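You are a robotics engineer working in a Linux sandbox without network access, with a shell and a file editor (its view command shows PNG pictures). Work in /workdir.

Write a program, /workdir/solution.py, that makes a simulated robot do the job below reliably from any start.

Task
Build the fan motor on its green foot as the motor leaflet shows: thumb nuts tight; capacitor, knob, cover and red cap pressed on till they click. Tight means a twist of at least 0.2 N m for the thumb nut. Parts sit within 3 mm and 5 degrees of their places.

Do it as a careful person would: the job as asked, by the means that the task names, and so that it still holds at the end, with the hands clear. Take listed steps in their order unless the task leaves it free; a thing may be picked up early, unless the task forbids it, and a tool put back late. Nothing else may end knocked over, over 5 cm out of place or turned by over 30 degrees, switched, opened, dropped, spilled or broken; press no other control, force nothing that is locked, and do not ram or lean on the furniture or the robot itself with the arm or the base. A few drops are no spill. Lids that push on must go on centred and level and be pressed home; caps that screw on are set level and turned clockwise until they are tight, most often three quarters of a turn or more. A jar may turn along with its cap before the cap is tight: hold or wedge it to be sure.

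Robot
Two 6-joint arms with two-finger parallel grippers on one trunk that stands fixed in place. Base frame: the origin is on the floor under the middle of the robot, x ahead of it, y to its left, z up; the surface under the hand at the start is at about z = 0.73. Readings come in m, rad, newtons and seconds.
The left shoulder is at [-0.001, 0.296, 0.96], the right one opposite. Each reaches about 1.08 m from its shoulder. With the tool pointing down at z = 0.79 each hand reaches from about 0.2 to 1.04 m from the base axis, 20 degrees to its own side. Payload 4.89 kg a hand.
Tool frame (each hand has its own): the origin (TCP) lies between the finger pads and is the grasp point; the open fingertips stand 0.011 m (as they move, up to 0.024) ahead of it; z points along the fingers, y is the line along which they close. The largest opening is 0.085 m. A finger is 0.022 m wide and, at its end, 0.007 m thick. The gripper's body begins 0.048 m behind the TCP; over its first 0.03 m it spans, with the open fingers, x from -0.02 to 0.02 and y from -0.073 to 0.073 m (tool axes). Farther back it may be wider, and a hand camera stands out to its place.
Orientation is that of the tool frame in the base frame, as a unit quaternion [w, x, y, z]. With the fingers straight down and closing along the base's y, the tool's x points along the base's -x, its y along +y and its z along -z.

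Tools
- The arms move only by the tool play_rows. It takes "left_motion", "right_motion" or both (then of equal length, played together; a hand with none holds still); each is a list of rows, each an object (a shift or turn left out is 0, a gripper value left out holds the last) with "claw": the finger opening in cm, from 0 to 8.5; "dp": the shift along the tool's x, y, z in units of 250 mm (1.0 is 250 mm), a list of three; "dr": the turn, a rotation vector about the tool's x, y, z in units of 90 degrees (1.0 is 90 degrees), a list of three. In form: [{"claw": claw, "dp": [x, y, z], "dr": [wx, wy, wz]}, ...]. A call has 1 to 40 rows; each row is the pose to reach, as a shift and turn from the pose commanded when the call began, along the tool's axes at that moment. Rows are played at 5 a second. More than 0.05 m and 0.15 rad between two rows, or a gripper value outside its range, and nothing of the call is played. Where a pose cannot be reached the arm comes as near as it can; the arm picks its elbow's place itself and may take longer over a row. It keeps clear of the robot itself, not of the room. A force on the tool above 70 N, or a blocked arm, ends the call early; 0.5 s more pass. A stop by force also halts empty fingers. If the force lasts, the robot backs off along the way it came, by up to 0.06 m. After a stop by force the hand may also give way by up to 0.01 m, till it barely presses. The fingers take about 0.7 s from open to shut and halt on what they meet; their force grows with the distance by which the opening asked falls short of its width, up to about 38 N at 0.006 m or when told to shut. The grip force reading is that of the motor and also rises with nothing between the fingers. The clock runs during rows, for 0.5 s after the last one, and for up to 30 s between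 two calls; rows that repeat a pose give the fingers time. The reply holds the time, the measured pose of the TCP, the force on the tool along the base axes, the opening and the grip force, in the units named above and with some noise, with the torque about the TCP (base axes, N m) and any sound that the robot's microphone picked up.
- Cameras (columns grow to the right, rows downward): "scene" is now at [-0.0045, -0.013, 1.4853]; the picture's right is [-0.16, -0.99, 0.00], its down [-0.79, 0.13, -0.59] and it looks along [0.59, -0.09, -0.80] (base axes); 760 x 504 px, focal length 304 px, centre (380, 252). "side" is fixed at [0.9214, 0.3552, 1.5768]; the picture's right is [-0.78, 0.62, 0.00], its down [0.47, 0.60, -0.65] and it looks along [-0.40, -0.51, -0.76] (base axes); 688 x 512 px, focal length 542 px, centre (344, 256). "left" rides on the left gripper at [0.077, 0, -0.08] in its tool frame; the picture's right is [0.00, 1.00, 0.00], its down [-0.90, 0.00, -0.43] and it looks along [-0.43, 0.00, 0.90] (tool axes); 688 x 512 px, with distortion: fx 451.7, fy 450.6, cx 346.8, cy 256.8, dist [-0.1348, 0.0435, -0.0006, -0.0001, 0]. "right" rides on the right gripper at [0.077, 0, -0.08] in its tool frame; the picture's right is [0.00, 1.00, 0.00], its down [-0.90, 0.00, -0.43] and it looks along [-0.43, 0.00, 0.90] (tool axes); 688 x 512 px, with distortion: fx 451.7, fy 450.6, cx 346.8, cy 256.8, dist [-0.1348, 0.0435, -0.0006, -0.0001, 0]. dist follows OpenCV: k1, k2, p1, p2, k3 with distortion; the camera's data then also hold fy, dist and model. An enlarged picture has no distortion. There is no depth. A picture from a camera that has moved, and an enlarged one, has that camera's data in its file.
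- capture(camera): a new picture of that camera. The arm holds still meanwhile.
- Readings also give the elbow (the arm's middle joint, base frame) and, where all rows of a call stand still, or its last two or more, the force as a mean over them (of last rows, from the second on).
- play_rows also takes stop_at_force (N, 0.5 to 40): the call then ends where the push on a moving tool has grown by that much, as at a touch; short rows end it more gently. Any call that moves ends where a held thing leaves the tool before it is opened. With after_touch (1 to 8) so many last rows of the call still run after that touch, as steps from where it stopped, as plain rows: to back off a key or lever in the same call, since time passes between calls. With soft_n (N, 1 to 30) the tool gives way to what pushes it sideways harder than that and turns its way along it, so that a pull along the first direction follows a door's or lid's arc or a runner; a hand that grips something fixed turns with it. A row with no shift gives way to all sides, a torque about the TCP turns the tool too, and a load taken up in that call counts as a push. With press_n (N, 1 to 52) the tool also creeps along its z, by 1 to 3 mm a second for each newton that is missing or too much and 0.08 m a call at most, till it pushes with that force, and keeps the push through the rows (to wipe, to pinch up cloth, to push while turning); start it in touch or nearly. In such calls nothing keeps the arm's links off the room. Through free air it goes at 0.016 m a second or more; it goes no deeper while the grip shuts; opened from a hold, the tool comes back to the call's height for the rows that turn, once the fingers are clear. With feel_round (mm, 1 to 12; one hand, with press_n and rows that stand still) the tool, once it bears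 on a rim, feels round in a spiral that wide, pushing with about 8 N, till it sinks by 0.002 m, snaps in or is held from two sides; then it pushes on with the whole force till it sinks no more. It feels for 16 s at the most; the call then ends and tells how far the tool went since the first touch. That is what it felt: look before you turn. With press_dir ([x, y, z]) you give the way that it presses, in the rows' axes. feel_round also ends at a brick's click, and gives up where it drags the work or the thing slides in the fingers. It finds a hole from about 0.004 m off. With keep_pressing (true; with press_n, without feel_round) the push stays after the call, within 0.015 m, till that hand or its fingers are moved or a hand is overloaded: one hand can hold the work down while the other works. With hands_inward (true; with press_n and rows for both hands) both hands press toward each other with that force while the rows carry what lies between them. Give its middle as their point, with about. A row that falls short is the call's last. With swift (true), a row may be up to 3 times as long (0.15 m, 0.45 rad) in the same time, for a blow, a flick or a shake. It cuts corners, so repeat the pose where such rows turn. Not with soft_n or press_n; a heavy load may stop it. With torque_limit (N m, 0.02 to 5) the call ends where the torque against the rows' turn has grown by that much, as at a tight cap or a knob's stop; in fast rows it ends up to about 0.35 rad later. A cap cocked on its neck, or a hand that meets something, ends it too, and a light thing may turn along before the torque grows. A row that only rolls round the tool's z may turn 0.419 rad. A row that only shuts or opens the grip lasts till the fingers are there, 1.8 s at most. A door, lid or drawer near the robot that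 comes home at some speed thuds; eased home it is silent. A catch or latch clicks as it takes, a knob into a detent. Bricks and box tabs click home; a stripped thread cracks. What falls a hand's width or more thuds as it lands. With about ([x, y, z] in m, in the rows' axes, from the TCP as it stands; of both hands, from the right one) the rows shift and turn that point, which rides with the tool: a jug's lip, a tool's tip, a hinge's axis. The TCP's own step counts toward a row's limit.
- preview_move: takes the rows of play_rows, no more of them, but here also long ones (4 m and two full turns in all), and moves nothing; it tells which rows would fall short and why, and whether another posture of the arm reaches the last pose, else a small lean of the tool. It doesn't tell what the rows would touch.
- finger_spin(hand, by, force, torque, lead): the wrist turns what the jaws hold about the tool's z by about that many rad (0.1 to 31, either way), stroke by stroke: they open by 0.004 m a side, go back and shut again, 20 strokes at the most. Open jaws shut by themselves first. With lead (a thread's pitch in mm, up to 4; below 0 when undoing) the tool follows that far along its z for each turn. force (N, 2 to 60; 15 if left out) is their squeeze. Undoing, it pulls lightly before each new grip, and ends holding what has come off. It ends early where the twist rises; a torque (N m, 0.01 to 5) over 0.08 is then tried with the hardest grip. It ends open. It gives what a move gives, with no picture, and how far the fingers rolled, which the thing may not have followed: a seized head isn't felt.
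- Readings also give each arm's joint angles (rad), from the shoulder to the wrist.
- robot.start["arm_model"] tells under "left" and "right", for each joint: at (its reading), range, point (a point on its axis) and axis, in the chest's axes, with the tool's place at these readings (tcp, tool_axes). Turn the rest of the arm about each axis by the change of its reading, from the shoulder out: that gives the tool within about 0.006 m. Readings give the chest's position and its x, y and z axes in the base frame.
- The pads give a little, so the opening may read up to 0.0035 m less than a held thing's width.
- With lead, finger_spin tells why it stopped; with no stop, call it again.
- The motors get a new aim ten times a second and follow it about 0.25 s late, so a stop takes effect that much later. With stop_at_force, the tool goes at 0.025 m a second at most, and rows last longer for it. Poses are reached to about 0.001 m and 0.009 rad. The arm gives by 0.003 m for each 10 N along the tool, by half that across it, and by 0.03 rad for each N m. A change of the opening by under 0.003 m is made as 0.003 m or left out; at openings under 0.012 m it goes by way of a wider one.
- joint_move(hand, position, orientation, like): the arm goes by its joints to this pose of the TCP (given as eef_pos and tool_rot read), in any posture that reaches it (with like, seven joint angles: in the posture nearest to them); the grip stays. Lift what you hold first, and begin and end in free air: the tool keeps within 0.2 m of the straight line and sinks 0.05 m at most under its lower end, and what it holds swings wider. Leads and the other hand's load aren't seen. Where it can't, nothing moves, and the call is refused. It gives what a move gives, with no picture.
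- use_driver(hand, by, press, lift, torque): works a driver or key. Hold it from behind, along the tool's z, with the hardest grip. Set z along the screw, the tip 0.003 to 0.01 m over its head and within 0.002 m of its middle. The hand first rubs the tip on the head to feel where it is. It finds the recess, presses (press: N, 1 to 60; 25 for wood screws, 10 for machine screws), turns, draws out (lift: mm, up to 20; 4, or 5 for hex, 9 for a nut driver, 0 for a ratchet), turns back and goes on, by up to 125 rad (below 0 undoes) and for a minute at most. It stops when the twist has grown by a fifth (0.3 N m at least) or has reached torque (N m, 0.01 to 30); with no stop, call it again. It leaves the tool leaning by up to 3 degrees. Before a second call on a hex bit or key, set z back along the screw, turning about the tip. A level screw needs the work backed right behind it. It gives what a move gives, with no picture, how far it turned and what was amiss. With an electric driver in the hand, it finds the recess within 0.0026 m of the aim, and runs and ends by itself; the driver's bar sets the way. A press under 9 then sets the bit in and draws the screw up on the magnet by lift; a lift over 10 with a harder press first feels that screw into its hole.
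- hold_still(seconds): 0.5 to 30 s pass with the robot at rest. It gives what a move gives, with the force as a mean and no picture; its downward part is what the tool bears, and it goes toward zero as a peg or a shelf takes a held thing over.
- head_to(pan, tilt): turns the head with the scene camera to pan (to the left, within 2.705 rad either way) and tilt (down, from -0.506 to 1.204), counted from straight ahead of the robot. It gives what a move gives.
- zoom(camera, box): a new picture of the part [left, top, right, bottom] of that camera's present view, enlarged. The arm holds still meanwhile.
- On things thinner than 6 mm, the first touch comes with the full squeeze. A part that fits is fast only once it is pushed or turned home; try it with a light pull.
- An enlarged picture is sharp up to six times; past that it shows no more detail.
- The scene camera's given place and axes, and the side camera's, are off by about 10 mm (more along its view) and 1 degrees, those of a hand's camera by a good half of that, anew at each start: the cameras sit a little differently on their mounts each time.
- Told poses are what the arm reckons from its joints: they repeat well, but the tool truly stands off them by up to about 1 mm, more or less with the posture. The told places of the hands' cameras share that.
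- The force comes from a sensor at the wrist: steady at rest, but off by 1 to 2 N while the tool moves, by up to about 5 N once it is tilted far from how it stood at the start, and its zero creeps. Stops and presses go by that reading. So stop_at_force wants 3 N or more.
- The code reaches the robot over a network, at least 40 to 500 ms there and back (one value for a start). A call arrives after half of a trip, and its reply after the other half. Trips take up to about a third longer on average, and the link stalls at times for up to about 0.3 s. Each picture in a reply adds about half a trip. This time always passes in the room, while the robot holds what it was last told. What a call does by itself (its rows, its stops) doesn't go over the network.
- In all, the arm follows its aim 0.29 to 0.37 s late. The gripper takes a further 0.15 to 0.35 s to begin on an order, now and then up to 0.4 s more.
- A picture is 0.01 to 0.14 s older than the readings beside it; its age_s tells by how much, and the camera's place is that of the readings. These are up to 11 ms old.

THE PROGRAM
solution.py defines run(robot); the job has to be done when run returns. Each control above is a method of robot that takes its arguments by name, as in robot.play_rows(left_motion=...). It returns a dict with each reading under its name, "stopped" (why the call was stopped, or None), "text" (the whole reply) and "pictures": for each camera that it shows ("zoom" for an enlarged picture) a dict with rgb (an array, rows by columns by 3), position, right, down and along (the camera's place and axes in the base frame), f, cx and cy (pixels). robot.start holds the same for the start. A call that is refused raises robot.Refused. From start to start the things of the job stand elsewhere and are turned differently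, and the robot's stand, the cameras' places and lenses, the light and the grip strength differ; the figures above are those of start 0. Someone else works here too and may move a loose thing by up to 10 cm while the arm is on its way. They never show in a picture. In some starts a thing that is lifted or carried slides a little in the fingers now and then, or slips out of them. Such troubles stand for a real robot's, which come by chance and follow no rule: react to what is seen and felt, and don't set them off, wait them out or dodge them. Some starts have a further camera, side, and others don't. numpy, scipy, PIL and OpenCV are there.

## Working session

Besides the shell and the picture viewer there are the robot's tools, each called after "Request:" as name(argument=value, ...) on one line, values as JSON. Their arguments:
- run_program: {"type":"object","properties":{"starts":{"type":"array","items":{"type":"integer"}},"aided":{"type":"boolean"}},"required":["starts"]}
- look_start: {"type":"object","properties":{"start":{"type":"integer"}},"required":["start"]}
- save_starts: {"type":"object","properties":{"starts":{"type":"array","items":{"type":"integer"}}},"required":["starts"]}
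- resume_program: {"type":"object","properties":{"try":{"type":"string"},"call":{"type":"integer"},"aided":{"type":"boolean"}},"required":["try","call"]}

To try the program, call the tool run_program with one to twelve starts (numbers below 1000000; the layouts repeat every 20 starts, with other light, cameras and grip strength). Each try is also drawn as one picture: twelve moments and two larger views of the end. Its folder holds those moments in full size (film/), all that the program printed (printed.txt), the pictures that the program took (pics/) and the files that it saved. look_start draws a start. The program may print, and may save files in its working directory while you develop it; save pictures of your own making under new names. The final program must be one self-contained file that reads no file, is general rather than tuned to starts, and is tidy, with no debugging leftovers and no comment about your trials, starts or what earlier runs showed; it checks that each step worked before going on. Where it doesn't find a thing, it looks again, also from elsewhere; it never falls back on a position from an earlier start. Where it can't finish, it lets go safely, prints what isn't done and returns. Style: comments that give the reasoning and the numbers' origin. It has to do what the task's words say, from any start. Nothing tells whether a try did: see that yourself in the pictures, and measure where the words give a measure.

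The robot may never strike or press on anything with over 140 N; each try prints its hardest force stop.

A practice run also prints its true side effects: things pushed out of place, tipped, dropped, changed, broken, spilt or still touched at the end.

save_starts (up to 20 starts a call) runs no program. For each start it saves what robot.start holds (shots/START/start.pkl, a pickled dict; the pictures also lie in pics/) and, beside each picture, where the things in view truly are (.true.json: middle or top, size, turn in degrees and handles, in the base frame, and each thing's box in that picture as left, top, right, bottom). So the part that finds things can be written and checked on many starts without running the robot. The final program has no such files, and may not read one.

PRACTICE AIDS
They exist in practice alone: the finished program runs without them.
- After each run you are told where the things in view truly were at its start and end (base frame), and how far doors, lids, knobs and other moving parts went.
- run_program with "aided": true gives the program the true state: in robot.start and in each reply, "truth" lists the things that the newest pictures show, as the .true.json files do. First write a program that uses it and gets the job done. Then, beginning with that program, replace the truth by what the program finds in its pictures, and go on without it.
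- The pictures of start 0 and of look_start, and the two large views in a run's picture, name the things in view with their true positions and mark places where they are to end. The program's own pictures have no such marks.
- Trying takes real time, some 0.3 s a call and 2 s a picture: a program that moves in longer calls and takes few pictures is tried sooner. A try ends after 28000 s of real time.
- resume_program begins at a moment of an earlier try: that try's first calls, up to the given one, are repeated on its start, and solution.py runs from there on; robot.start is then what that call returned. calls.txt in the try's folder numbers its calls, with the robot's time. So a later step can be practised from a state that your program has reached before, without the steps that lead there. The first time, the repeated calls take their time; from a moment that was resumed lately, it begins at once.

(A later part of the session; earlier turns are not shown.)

View /workdir/pics/t.png

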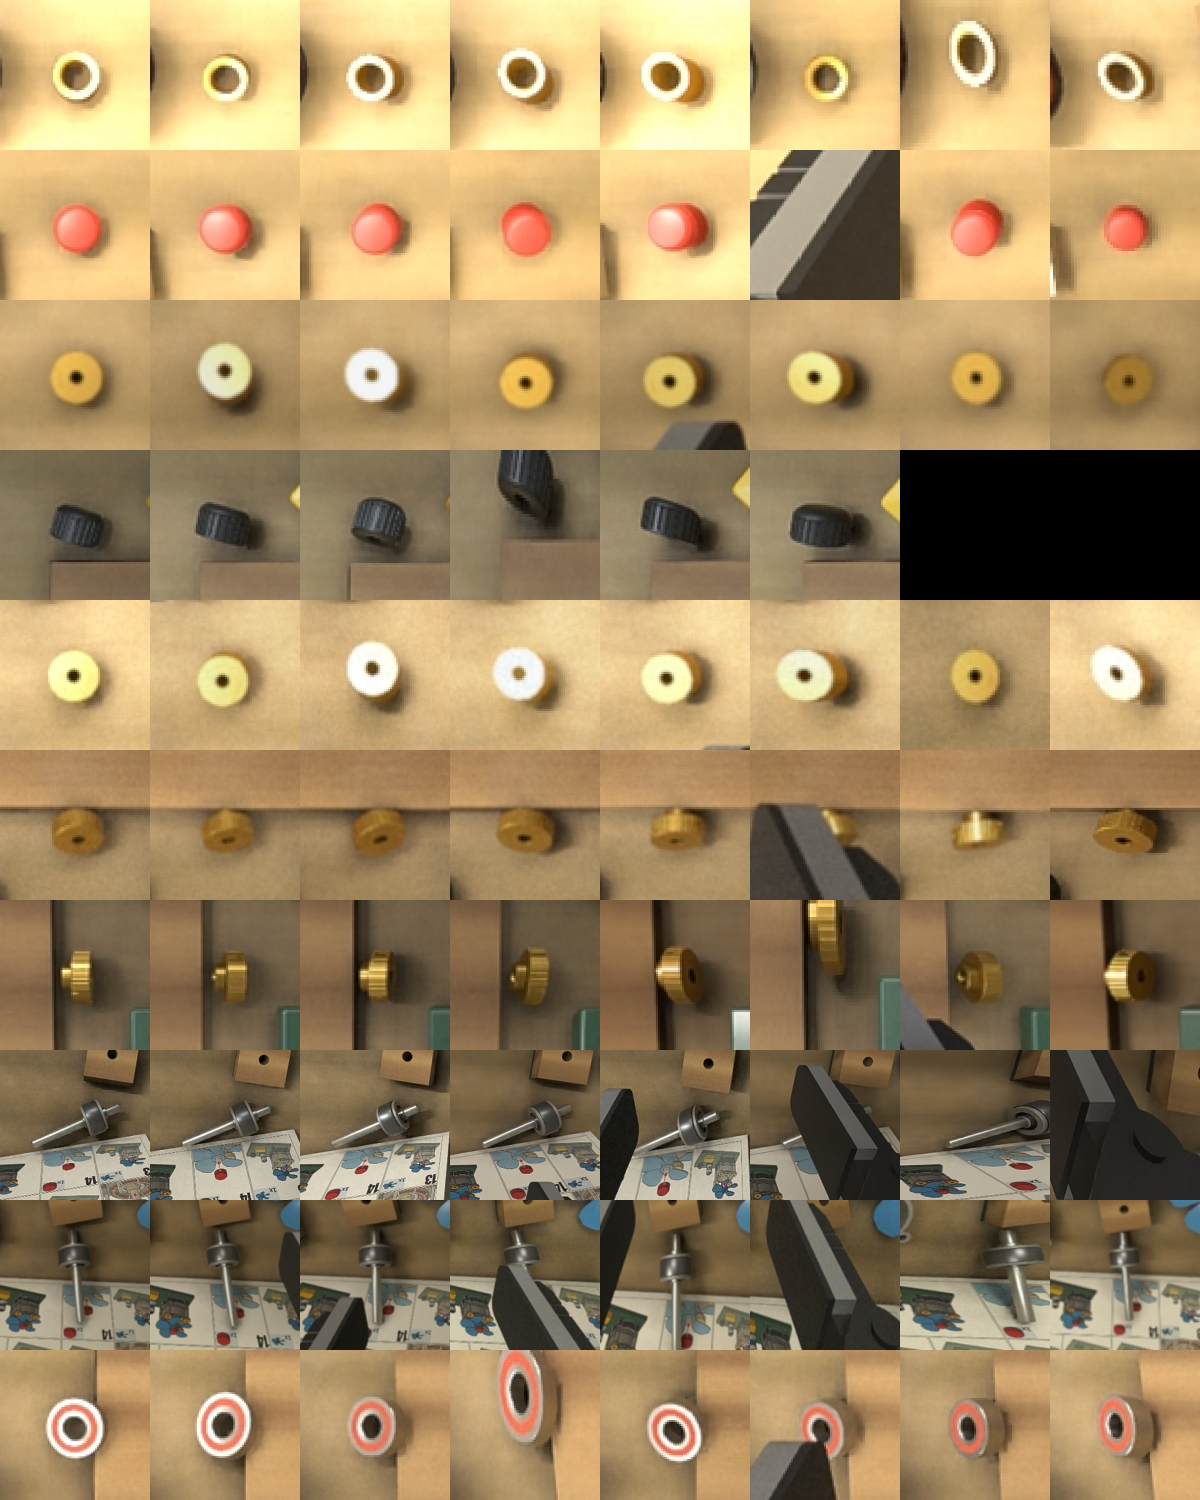

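```bash
cd /workdir; ls; ls src dev runs; wc -l src/*.py; cat dev/mk.sh
```

```text
__pycache__
dev
pics
runs
shots
solution.py
src
start0
dev:
base0.py
corr0.pkl
dv.py
exp1.py
exp_survey.py
geo0.pkl
geo1.pkl
geofit.py
harness.py
main.py
mk.sh
mounts.pkl
mounts2.pkl
multi.py
parL.pkl
prep.py
rows.pkl
scene0.pkl
scene1.pkl
scene10.pkl
scene11.pkl
scene12.pkl
scene13.pkl
scene19.pkl
scene2.pkl
scene6.pkl
scene7.pkl
scene8.pkl
scene9.pkl
t1.py
t10.py
t11.py
t12.py
t13.py
t14.py
t2.py
t3.py
t4.py
t5.py
t6.py
t7.py
t8.py
t9.py
vtools.py

runs:
002_start1
003_start1
004_start1
005_start0
006_start0
007_start3
008_start0
009_start0
010_start0
011_start0
012_start0
013_start0
014_start13
014_start8
015_start1
015_start13
015_start8
016_start12
016_start7
017_start0
017_start1
017_start10
017_start11
017_start12
017_start13
017_start19
017_start2
017_start6
017_start7
017_start8
017_start9

src:
10_geometry.py
20_shape.py
30_parts.py
40_vision.py
50_arm.py
55_relief.py
60_bench.py
  102 src/10_geometry.py
  151 src/20_shape.py
  161 src/30_parts.py
  181 src/40_vision.py
  164 src/50_arm.py
  217 src/55_relief.py
  113 src/60_bench.py
 1089 total
#!/bin/bash
# usage: mk.sh extra files...   -> solution.py
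cd /workdir; python - "$@" <<'P'
import sys,glob
fs=[f for f in sorted(glob.glob('src/*.py')) if not (f[4]>='7' and any('exp' in a for a in sys.argv[1:]))]+sys.argv[1:]
open('solution.py','w').write('\n\n\n'.join(open(f).read().strip('\n') for f in fs)+'\n')
P
python -m py_compile solution.py
```

```bash
cd /workdir; cat src/10_geometry.py src/20_shape.py src/30_parts.py
```

```text
import functools
import itertools
import math

import cv2
import numpy as np
from scipy.spatial import cKDTree
from scipy.spatial.transform import Rotation

# Lengths are in mm, angles in rad and forces in N; readings are converted as they come in.
X, Y, Z = np.eye(3)
PI = math.pi


# ---------------------------------------------------------------------------------------------
# Geometry
# ---------------------------------------------------------------------------------------------

def vec(*values):
    return np.array(values, float)


def norm(v):
    return float(np.linalg.norm(v))


def unit(v):
    return v / np.maximum(np.linalg.norm(v, axis=-1, keepdims=True), 1e-12)


def rot(v):
    """The rotation matrix of a rotation vector."""
    return cv2.Rodrigues(np.asarray(v, float))[0]


def rotvec(R):
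    return Rotation.from_matrix(R).as_rotvec()


def heading(angle):
    return vec(math.cos(angle), math.sin(angle), 0)


def turns(n):
    """n angles evenly round the circle."""
    return np.arange(n) * 2 * PI / n


def wrap(angle, period=2 * PI):
    return (angle + period / 2) % period - period / 2


def angle_between(a, b):
    return math.atan2(norm(np.cross(a, b)), float(a @ b))


def shortest_turn(a, b):
    """The rotation vector that turns direction a into direction b by the shortest way."""
    axis = np.cross(a, b)
    return unit(axis if norm(axis) > 1e-9 else np.cross(a, vec(1, .3, .1))) * angle_between(a, b)


class Pose:
    """A frame: its axes are the columns of R, its origin is p."""

    def __init__(self, p=(0, 0, 0), R=None):
        self.p = np.array(p, float)
        self.R = np.eye(3) if R is None else R

    def __matmul__(self, other):
        return Pose(self(other.p), self.R @ other.R)

    def __call__(self, points):
        return np.asarray(points, float) @ self.R.T + self.p

    def inv(self):
        return Pose(-self.p @ self.R, self.R.T)

    def shifted(self, by):
        return Pose(self.p + by, self.R)

    def turned(self, turn, about):
        R = rot(turn)
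        return Pose(about + R @ (self.p - about), R @ self.R)

    @property
    def axis(self):
        return self.R[:, 2]

    @property
    def tilt(self):
        return angle_between(self.axis, Z)

    @property
    def yaw(self):
        """The turn about the vertical that is left when the tilt is taken out."""
        R = rot(shortest_turn(self.axis, Z)) @ self.R
        return math.atan2(R[1, 0], R[0, 0])


def upright(p, yaw=0.):
    return Pose(p, rot(Z * yaw))


# ---------------------------------------------------------------------------------------------
# Shapes: what edges a thing shows to a camera, and what it hides
# ---------------------------------------------------------------------------------------------

class Shape:
    """A thing made of upright tubes and boxes, with points along its edges.

    An edge point is [centre of the edge's rounding, tangent, the normals of the two faces that
    meet there, radius of the rounding, length of edge that it stands for]. A wall point is
    [point on a tube's axis, radius, length]; where its outline lies depends on the view.
    """

    def __init__(self, spacing=1.5):
        self.spacing = spacing
        self.edges, self.walls = np.zeros((0, 14)), np.zeros((0, 5))
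        self.tubes, self.boxes = np.zeros((0, 6)), []

    def _edge(self, centre, tangent, face1, face2, rounding, length):
        columns = np.broadcast_arrays(centre, tangent, face1, face2)
        tail = np.tile([rounding, length], (len(centre), 1))
        self.edges = np.vstack([self.edges, np.hstack(columns + (tail,))])

    def circle(self, r, z, at=(0, 0), out=0, up=1, rounding=0., trust=1.):
        """A rim whose faces look outward/inward and up/down; with one of them 0, a painted line."""
        n = max(12, round(2 * PI * r / self.spacing))
        a = (np.arange(n) + .5) * 2 * PI / n
        radial = np.stack([np.cos(a), np.sin(a), 0 * a], 1)
        centre = vec(*at, z - up * rounding) + radial * (r - out * rounding)
        self._edge(centre, np.cross(Z, radial), radial * out if out else Z * up,
                   Z * up if up else radial * out, rounding, trust * 2 * PI * r / n)
        return self

    def line(self, a, b, face1, face2, rounding=0., trust=1.):
        n = max(2, round(norm(b - a) / self.spacing))
        centre = a + np.outer((np.arange(n) + .5) / n, b - a)
        self._edge(centre, unit(b - a), face1, face2, rounding, trust * norm(b - a) / n)
        return self

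    def tube(self, r, z0, z1, bore=0., at=(0, 0), top=.4, bottom=.4, mouth=.4, trust=1.):
        """top, bottom and mouth are the roundings of its rims; None where it has no rim there."""
        # As a solid, a well rounded tube is three steps that lie within the rounding.
        high, low = (size if size and size > 1 else 0 for size in (top, bottom))
        for inset, cut in ((0, 1), (.3, .3), (1, 0)) if high or low else ((0, 0),):
            inset *= max(high, low)
            hole = bore + inset if bore and (mouth or 0) > 1 else bore
            self.tubes = np.vstack([self.tubes, [*at, hole, r - inset, z0 + cut * low, z1 - cut * high]])
        for z, up, rounding in ((z1, 1, top), (z0, -1, bottom)):
            if rounding is not None:
                self.circle(r, z, at, 1, up, rounding, trust)
                if bore and mouth is not None:
                    self.circle(bore, z, at, -1, up, mouth, trust)
        z0, z1 = z0 + (bottom or 0), z1 - (top or 0)
        if z1 - z0 > 1:
            n = max(1, round((z1 - z0) / self.spacing))
            rows = [[*at, z0 + (i + .5) * (z1 - z0) / n, r, trust * (z1 - z0) / n] for i in range(n)]
            self.walls = np.vstack([self.walls, rows])
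        return self

    def box(self, length, width, z0, z1, at=(0, 0), yaw=0., rounding=.4, trust=1., along=(0, 1, 2)):
        """along names the axes of the box whose edges count."""
        half, centre = vec(length, width, z1 - z0) / 2, vec(*at, (z0 + z1) / 2)
        self.solid(upright(centre, yaw), half - .3 * rounding)
        axes, inner = rot(Z * yaw).T, half - rounding
        for i in along:
            j, k = (i + 1) % 3, (i + 2) % 3
            for sj, sk in itertools.product((-1, 1), repeat=2):
                middle = centre + sj * inner[j] * axes[j] + sk * inner[k] * axes[k]
                self.line(middle - inner[i] * axes[i], middle + inner[i] * axes[i],
                          sj * axes[j], sk * axes[k], rounding, trust)
        return self

    def solid(self, frame, half):
        """A box that takes up room but shows no edges."""
        self.boxes.append((frame, np.array(half, float)))
        return self

    def skin(self, spacing=2.5):
        """Points all over the surface."""
        def spread(a, b):
            return np.linspace(a, b, math.ceil((b - a) / spacing) + 1)

        points = []
        for x, y, bore, r, z0, z1 in self.tubes:
            rings = [(radius, z) for radius in spread(bore, r) for z in (z0, z1)]
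            rings += [(radius, z) for radius in {bore or r, r} for z in spread(z0, z1)[1:-1]]
            for radius, z in rings:
                a = spread(0, 2 * PI * radius) / max(radius, 1e-9)
                points.append(np.column_stack([x + radius * np.cos(a), y + radius * np.sin(a), z + 0 * a]))
        for frame, half in self.boxes:
            grid = np.stack(np.meshgrid(*(spread(-h, h) for h in half)), -1).reshape(-1, 3)
            points.append(frame(grid[np.any(abs(grid) > half - 1e-6, 1)]))
        return np.vstack(points)

    def distance(self, points):
        """How far the nearest of the points is from the shape; below 0 if one is inside."""
        outside = [abs((points - frame.p) @ frame.R) - half for frame, half in self.boxes]
        for x, y, bore, r, z0, z1 in self.tubes:
            radius = np.hypot(points[:, 0] - x, points[:, 1] - y)
            outside.append(np.column_stack([np.maximum(radius - r, bore - radius) if bore else radius - r,
                                            abs(points[:, 2] - (z0 + z1) / 2) - (z1 - z0) / 2]))
        return min(np.min(np.linalg.norm(np.maximum(d, 0), axis=1) + np.minimum(d.max(1), 0), initial=1e3)
                   for d in outside)

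    def outline(self, eye, every=1):
        """Points, tangents and weights of the edges that face an eye given in the shape's frame."""
        e = self.edges[::every]
        sight = unit(eye - e[:, :3])
        a, b = np.sum(e[:, 6:9] * sight, 1), np.sum(e[:, 9:12] * sight, 1)
        crease = np.minimum(a, b) > 0
        normal = unit(np.where(crease[:, None], e[:, 6:9] + e[:, 9:12],
                               abs(b)[:, None] * e[:, 6:9] + abs(a)[:, None] * e[:, 9:12]))
        # Between two lit faces a rounding shows anywhere on its width, or not at all.
        weight = e[:, 13] * np.where(crease, 1 / (1 + (e[:, 12] / .5) ** 2), 1)
        keep = (np.maximum(a, b) > .05) & ~(crease & (e[:, 12] > 1.3))
        points, tangents = [(e[:, :3] + e[:, 12:13] * normal)[keep]], [e[keep, 3:6]]
        weights = [weight[keep]]
        w = self.walls[::every]
        toward = (eye - w[:, :3]) * [1, 1, 0]
        cosine = w[:, 3:4] / np.maximum(np.linalg.norm(toward, axis=1, keepdims=True), 1e-9)
        keep = cosine[:, 0] < .9
        w, toward, cosine = w[keep], unit(toward[keep]), cosine[keep]
        for side in (-1, 1):
            normal = toward * cosine + side * np.cross(Z, toward) * np.sqrt(1 - cosine ** 2)
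            points.append(w[:, :3] + w[:, 3:4] * normal)
            tangents.append(np.tile(Z, (len(w), 1)))
            weights.append(w[:, 4])
        return np.vstack(points), np.vstack(tangents), np.concatenate(weights) * every

    def hides(self, points, eye, shrink):
        """Which points the shape, made smaller all round by shrink, hides from the eye."""
        ray = eye - points + 1e-9
        hidden = np.zeros(len(points), bool)
        if len(self.tubes):
            cx, cy, bore, r, z0, z1 = self.tubes.T[:, :, None]
            px, py = points[:, 0] - cx, points[:, 1] - cy
            a = ray[:, 0] ** 2 + ray[:, 1] ** 2
            b, c = px * ray[:, 0] + py * ray[:, 1], px ** 2 + py ** 2
            root = np.sqrt(np.maximum(b * b - a * (c - (r - shrink) ** 2), 0))
            low, high = (z0 + shrink - points[:, 2]) / ray[:, 2], (z1 - shrink - points[:, 2]) / ray[:, 2]
            t0 = np.maximum(np.maximum((-b - root) / a, np.minimum(low, high)), 0)
            t1 = np.minimum(np.minimum((-b + root) / a, np.maximum(low, high)), 1)
            widest = np.maximum(a * t0 ** 2 + 2 * b * t0, a * t1 ** 2 + 2 * b * t1) + c
            hidden |= np.any((t1 > t0) & (widest > np.where(bore > 0, (bore + shrink) ** 2, -1)), 0)
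        for frame, half in self.boxes:
            p, d = (points - frame.p) @ frame.R, ray @ frame.R + 1e-9
            low, high = (shrink - half - p) / d, (half - shrink - p) / d
            hidden |= (np.minimum(np.maximum(low, high).min(1), 1)
                       > np.maximum(np.minimum(low, high).max(1), 0))
        return hidden
# ---------------------------------------------------------------------------------------------
# The kit, as measured in close pictures. Each part's frame has its origin under the part's axis
# and z up as it is built in. The foot's origin is under the motor's axis, with -y toward the knob.
# ---------------------------------------------------------------------------------------------

TABLE = 730.
DIAGONALS = [heading(PI / 4 + k * PI / 2)[:2] for k in range(4)]
STUDS = [46.85 * d for d in DIAGONALS]
RING, SPINDLE, FRAME = (28, -74.2), (28.1, -122.4), (-26.25, -98.3)
PLATE, STUD_TOP = 16., 113.4


def foot_shape():
    shape = Shape(2.).box(109.8, 199.6, .5, PLATE, (0, -44.55), rounding=4.)
    for at in STUDS:
        shape.tube(6.97, PLATE, 25, at=at, bottom=0).tube(2.75, 25, 96.4, at=at, top=None, bottom=None)
        shape.tube(2.95, 96.4, STUD_TOP, at=at, top=1.2, bottom=0, trust=2.)
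    shape.tube(16.5, PLATE, 27.8, 12.75, RING, bottom=0, mouth=.8)
    shape.tube(9, PLATE, 21, at=SPINDLE, bottom=0).tube(2.9, 21, 33.7, at=SPINDLE, top=1., bottom=0)
    for side in (-1, 1):
        shape.box(2.9, 37.2, PLATE, 21.8, FRAME + vec(side * 11.1, 0), along=(1,))
        shape.box(25.1, 2.9, PLATE, 21.8, FRAME + vec(0, side * 20.05))
    return shape


def shield_shape(height, spokes):
    """The ring, ears and spokes that both end shields have."""
    shape = Shape().tube(42, 0, height, 38.6)
    for k, d in enumerate(DIAGONALS):
        shape.tube(7.2, 0, height, 3.55, STUDS[k])
        shape.box(19, 10, *spokes, 29.5 * d, PI / 4 + k * PI / 2, along=(0,))
    return shape


def stator_shape():
    shape = Shape().tube(40.6, 11.5, 29.6, 22.8)
    shape.tube(36.7, 27, 41.3, 25.3, top=3.5, mouth=3.5, bottom=None, trust=.5)
    shape.tube(36.7, 0, 14, 25.3, top=None, mouth=3.5, bottom=3.5, trust=.5)
    for at in STUDS:
        shape.tube(7.1, 11.5, 29.6, 3.65, at)
    return shape


def rotor_shape():
    shape = Shape().tube(5.9, 50.6, 125, top=1.5, bottom=None).tube(5.9, 0, 28, top=None, bottom=1.)
    shape.tube(21.76, 28, 44.8).tube(20, 44.8, 48.3, 13, bottom=None).tube(20, 24.5, 28, 13, top=None)
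    return shape.tube(8.6, 44.8, 50.6, bottom=None).tube(8.6, 20, 28, top=None, trust=.3)


def bearing_shape():
    shape = Shape(1.).tube(15.94, 0, 10, 6.47)
    for r in (13.06, 9.34):
        shape.circle(r, 10).circle(r, 0, up=-1)
    return shape


def terminal_shape():
    shape = Shape(1.).box(36.2, 18.1, 0, 15.5, rounding=.6)
    for at in itertools.product((-12, 0, 12), (-4.5, 4.5)):
        shape.circle(2.67, 15.8, at)
    return shape


def cover_shape():
    shape = Shape(1.).solid(Pose((0, 0, 10.6)), (24.7, 15.7, 10.2))
    for a, b in itertools.product((-1, 1), repeat=2):
        shape.line(vec(22.45 * a, 13.4 * b, 0), vec(22.45 * a, 13.4 * b, 20), a * X, b * Y, 2.9)
        z, r = (20.1, 1.1) if b > 0 else (.2, .2)
        shape.line(vec(-23, a * (16.3 - r), z), vec(23, a * (16.3 - r), z), a * Y, b * Z, r)
        shape.line(vec(a * (25.35 - r), -14, z), vec(a * (25.35 - r), 14, z), a * X, b * Z, r)
    return shape


def fan_shape():
    shape = Shape().tube(13, 0, 20, 6.1, trust=2.)
    # Half of a twisted blade's outline: out from the axis, across, and up from its middle.
    half = vec((12, 5, 5.3), (40, 18.7, 5.8), (50.8, 18.8, 4.6), (59.7, 9.3, 2))
    corners = np.vstack([half * [1, -1, -1], [60.4, 0, 0], half[::-1]])
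    for k in range(5):
        blade = upright((0, 0, 10.3), k * 2 * PI / 5)
        for a, b in zip(blade(corners), blade(corners[1:])):
            shape.line(a, b, Z, Z, trust=.5).line(a, b, -Z, -Z, trust=.5)
        for out, length, width, pitch in ((17, 4, 7, .65), (27, 6, 10, .42), (44, 11, 14, .27)):
            shape.solid(blade @ Pose((out, 0, 0), rot(X * pitch)), (length, width, .3))
    return shape


class Kind:
    """A kind of part and how it can be held.

    colour: its mean shades (see shades) less those of the table's wood.
    width, band: the width that the fingers shut on, and between which heights it has it.
    tips: heights on the part for the fingertips, the best first.
    period: the turn about its axis after which it is the same again, 0 if it is round.
    sides: the directions, counted from its y, along which the fingers may shut.
    room: the gap between each open finger and the part.
    plain: it is the same upside down.
    """

    def __init__(self, name, shape, colour, width, band, tips, period=0., sides=turns(24), room=5., plain=False):
        self.name, self.shape, self.colour = name, shape, vec(*colour)
        self.width, self.band, self.tips = width, band, tips
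        self.period, self.sides, self.room, self.plain = period, sides, room, plain
        self.skin = shape.skin()
        self.height = self.skin[:, 2].max()
        self.middle = vec(0, 0, self.height / 2)
        self.radius = float(np.linalg.norm(self.skin - self.middle, axis=1).max())
        self.flip = Pose(2 * self.middle, rot(X * PI))


FOOT = foot_shape()
FOOT_SKIN = FOOT.skin()
# The shields are as wide as the open hand, so they are taken by their hubs.
BLACK = Kind('black end shield', shield_shape(24, (0, 5)).tube(20.45, 5, 10, 16.5, mouth=.8, bottom=None)
             .tube(20.45, 0, 5, 7, top=.2), (-.85, -.05, -.13), 40.9, (0, 10), (3,), PI / 2, turns(4), 1.6)
SILVER = Kind('silver end shield', shield_shape(32, (29, 32)).tube(20.56, 21, 32, 7, mouth=None)
              .tube(12.9, 32, 42, 6.9, bottom=None), (-.32, -.06, -.15), 25.8, (32, 42), (33.5,), PI / 2,
              turns(8) + PI / 8)
STATOR = Kind('stator', stator_shape(), (-.53, .07, .01), 81.2, (11.5, 29.6), (15, 20), PI / 2, turns(4), 1.9, True)
ROTOR = Kind('rotor', rotor_shape(), (-.33, -.06, -.14), 11.8, (70, 125), (92, 100), room=9.)
BEARING = Kind('bearing', bearing_shape(), (-.15, .03, -.09), 31.9, (0, 10), (2.5, 5.5), plain=True)
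SLEEVE = Kind('sleeve', Shape(1.).tube(9.8, 0, 10.5, 6.55), (-.35, .05, .24), 19.6, (0, 10.5), (3, 5.5), plain=True)
NUT = Kind('thumb nut', Shape(1.).tube(12.26, 4.2, 14, 3.52).tube(7, 0, 4.2, 3.52, top=None, trust=.3),
           (-.3, .06, .29), 24.5, (4.2, 14), (6,))
KNOB = Kind('knob', Shape(1.).tube(12.2, 0, 13.1, top=.2).tube(11.8, 11, 15, top=1.8, bottom=None),
            (-.75, -.05, -.13), 24.4, (0, 13), (3, 6))
CAPACITOR = Kind('capacitor', Shape(1.).tube(12.55, 0, 52.2, top=2., bottom=2.).circle(12.55, 24.2, out=1, up=0)
                 .circle(12.55, 40, out=1, up=0), (.15, -.12, -.26), 25.1, (22, 50), (28, 36))
TERMINAL = Kind('terminal block', terminal_shape(), (.22, -.06, -.1), 18.1, (0, 15.5), (8,), PI, turns(2))
COVER = Kind('cover', cover_shape(), (0, .04, .42), 32.6, (0, 20), (8, 13), PI, turns(2))
COLLAR = Kind('collar', Shape(1.).tube(15.1, 0, 7.6, 6.37), (.3, -.09, -.2), 30.2, (0, 7.6), (2,), plain=True)
FAN = Kind('fan', fan_shape(), (-.03, -.44, -.6), 26, (15.6, 20), (16,), 2 * PI / 5, plain=True)
CAP = Kind('red cap', Shape(1.).tube(11.05, 0, 12, top=2.4), (-.25, .39, .13), 22.1, (0, 9.6), (2.5,))


class Step:
    """One part to build in: its seat in the foot's frame, and how far above that it first meets it."""

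    def __init__(self, kind, z, entry, at=(0, 0), yaw=0., finish=None):
        self.kind, self.seat, self.entry, self.finish = kind, upright((*at, z), yaw), entry - z, finish


SHAFT_TOP = 147.
# The leaflet's order. Each height is the sum of the parts underneath.
STEPS = [
    Step(BLACK, 25.6, STUD_TOP),
    Step(BEARING, 31.2, 35.6),
    Step(STATOR, 38.1, STUD_TOP - 11.5),
    Step(ROTOR, 22., 47.),
    Step(SLEEVE, 74., SHAFT_TOP),
    Step(BEARING, 84.3, SHAFT_TOP),
    Step(SILVER, 67.8, SHAFT_TOP - 31),
    *(Step(NUT, 100., STUD_TOP, STUDS[k], finish='screw') for k in (0, 2, 1, 3)),
    Step(KNOB, 21., 33.7, SPINDLE, finish='click'),
    Step(CAPACITOR, PLATE, 27.8, RING, finish='click'),
    Step(TERMINAL, PLATE, 21.8, FRAME, PI / 2),
    Step(COVER, PLATE, 32., FRAME, PI / 2, finish='click'),
    Step(COLLAR, 110., SHAFT_TOP),
    Step(FAN, 118., SHAFT_TOP, yaw=-PI / 2),
    Step(CAP, 138., SHAFT_TOP, finish='click'),
]
```

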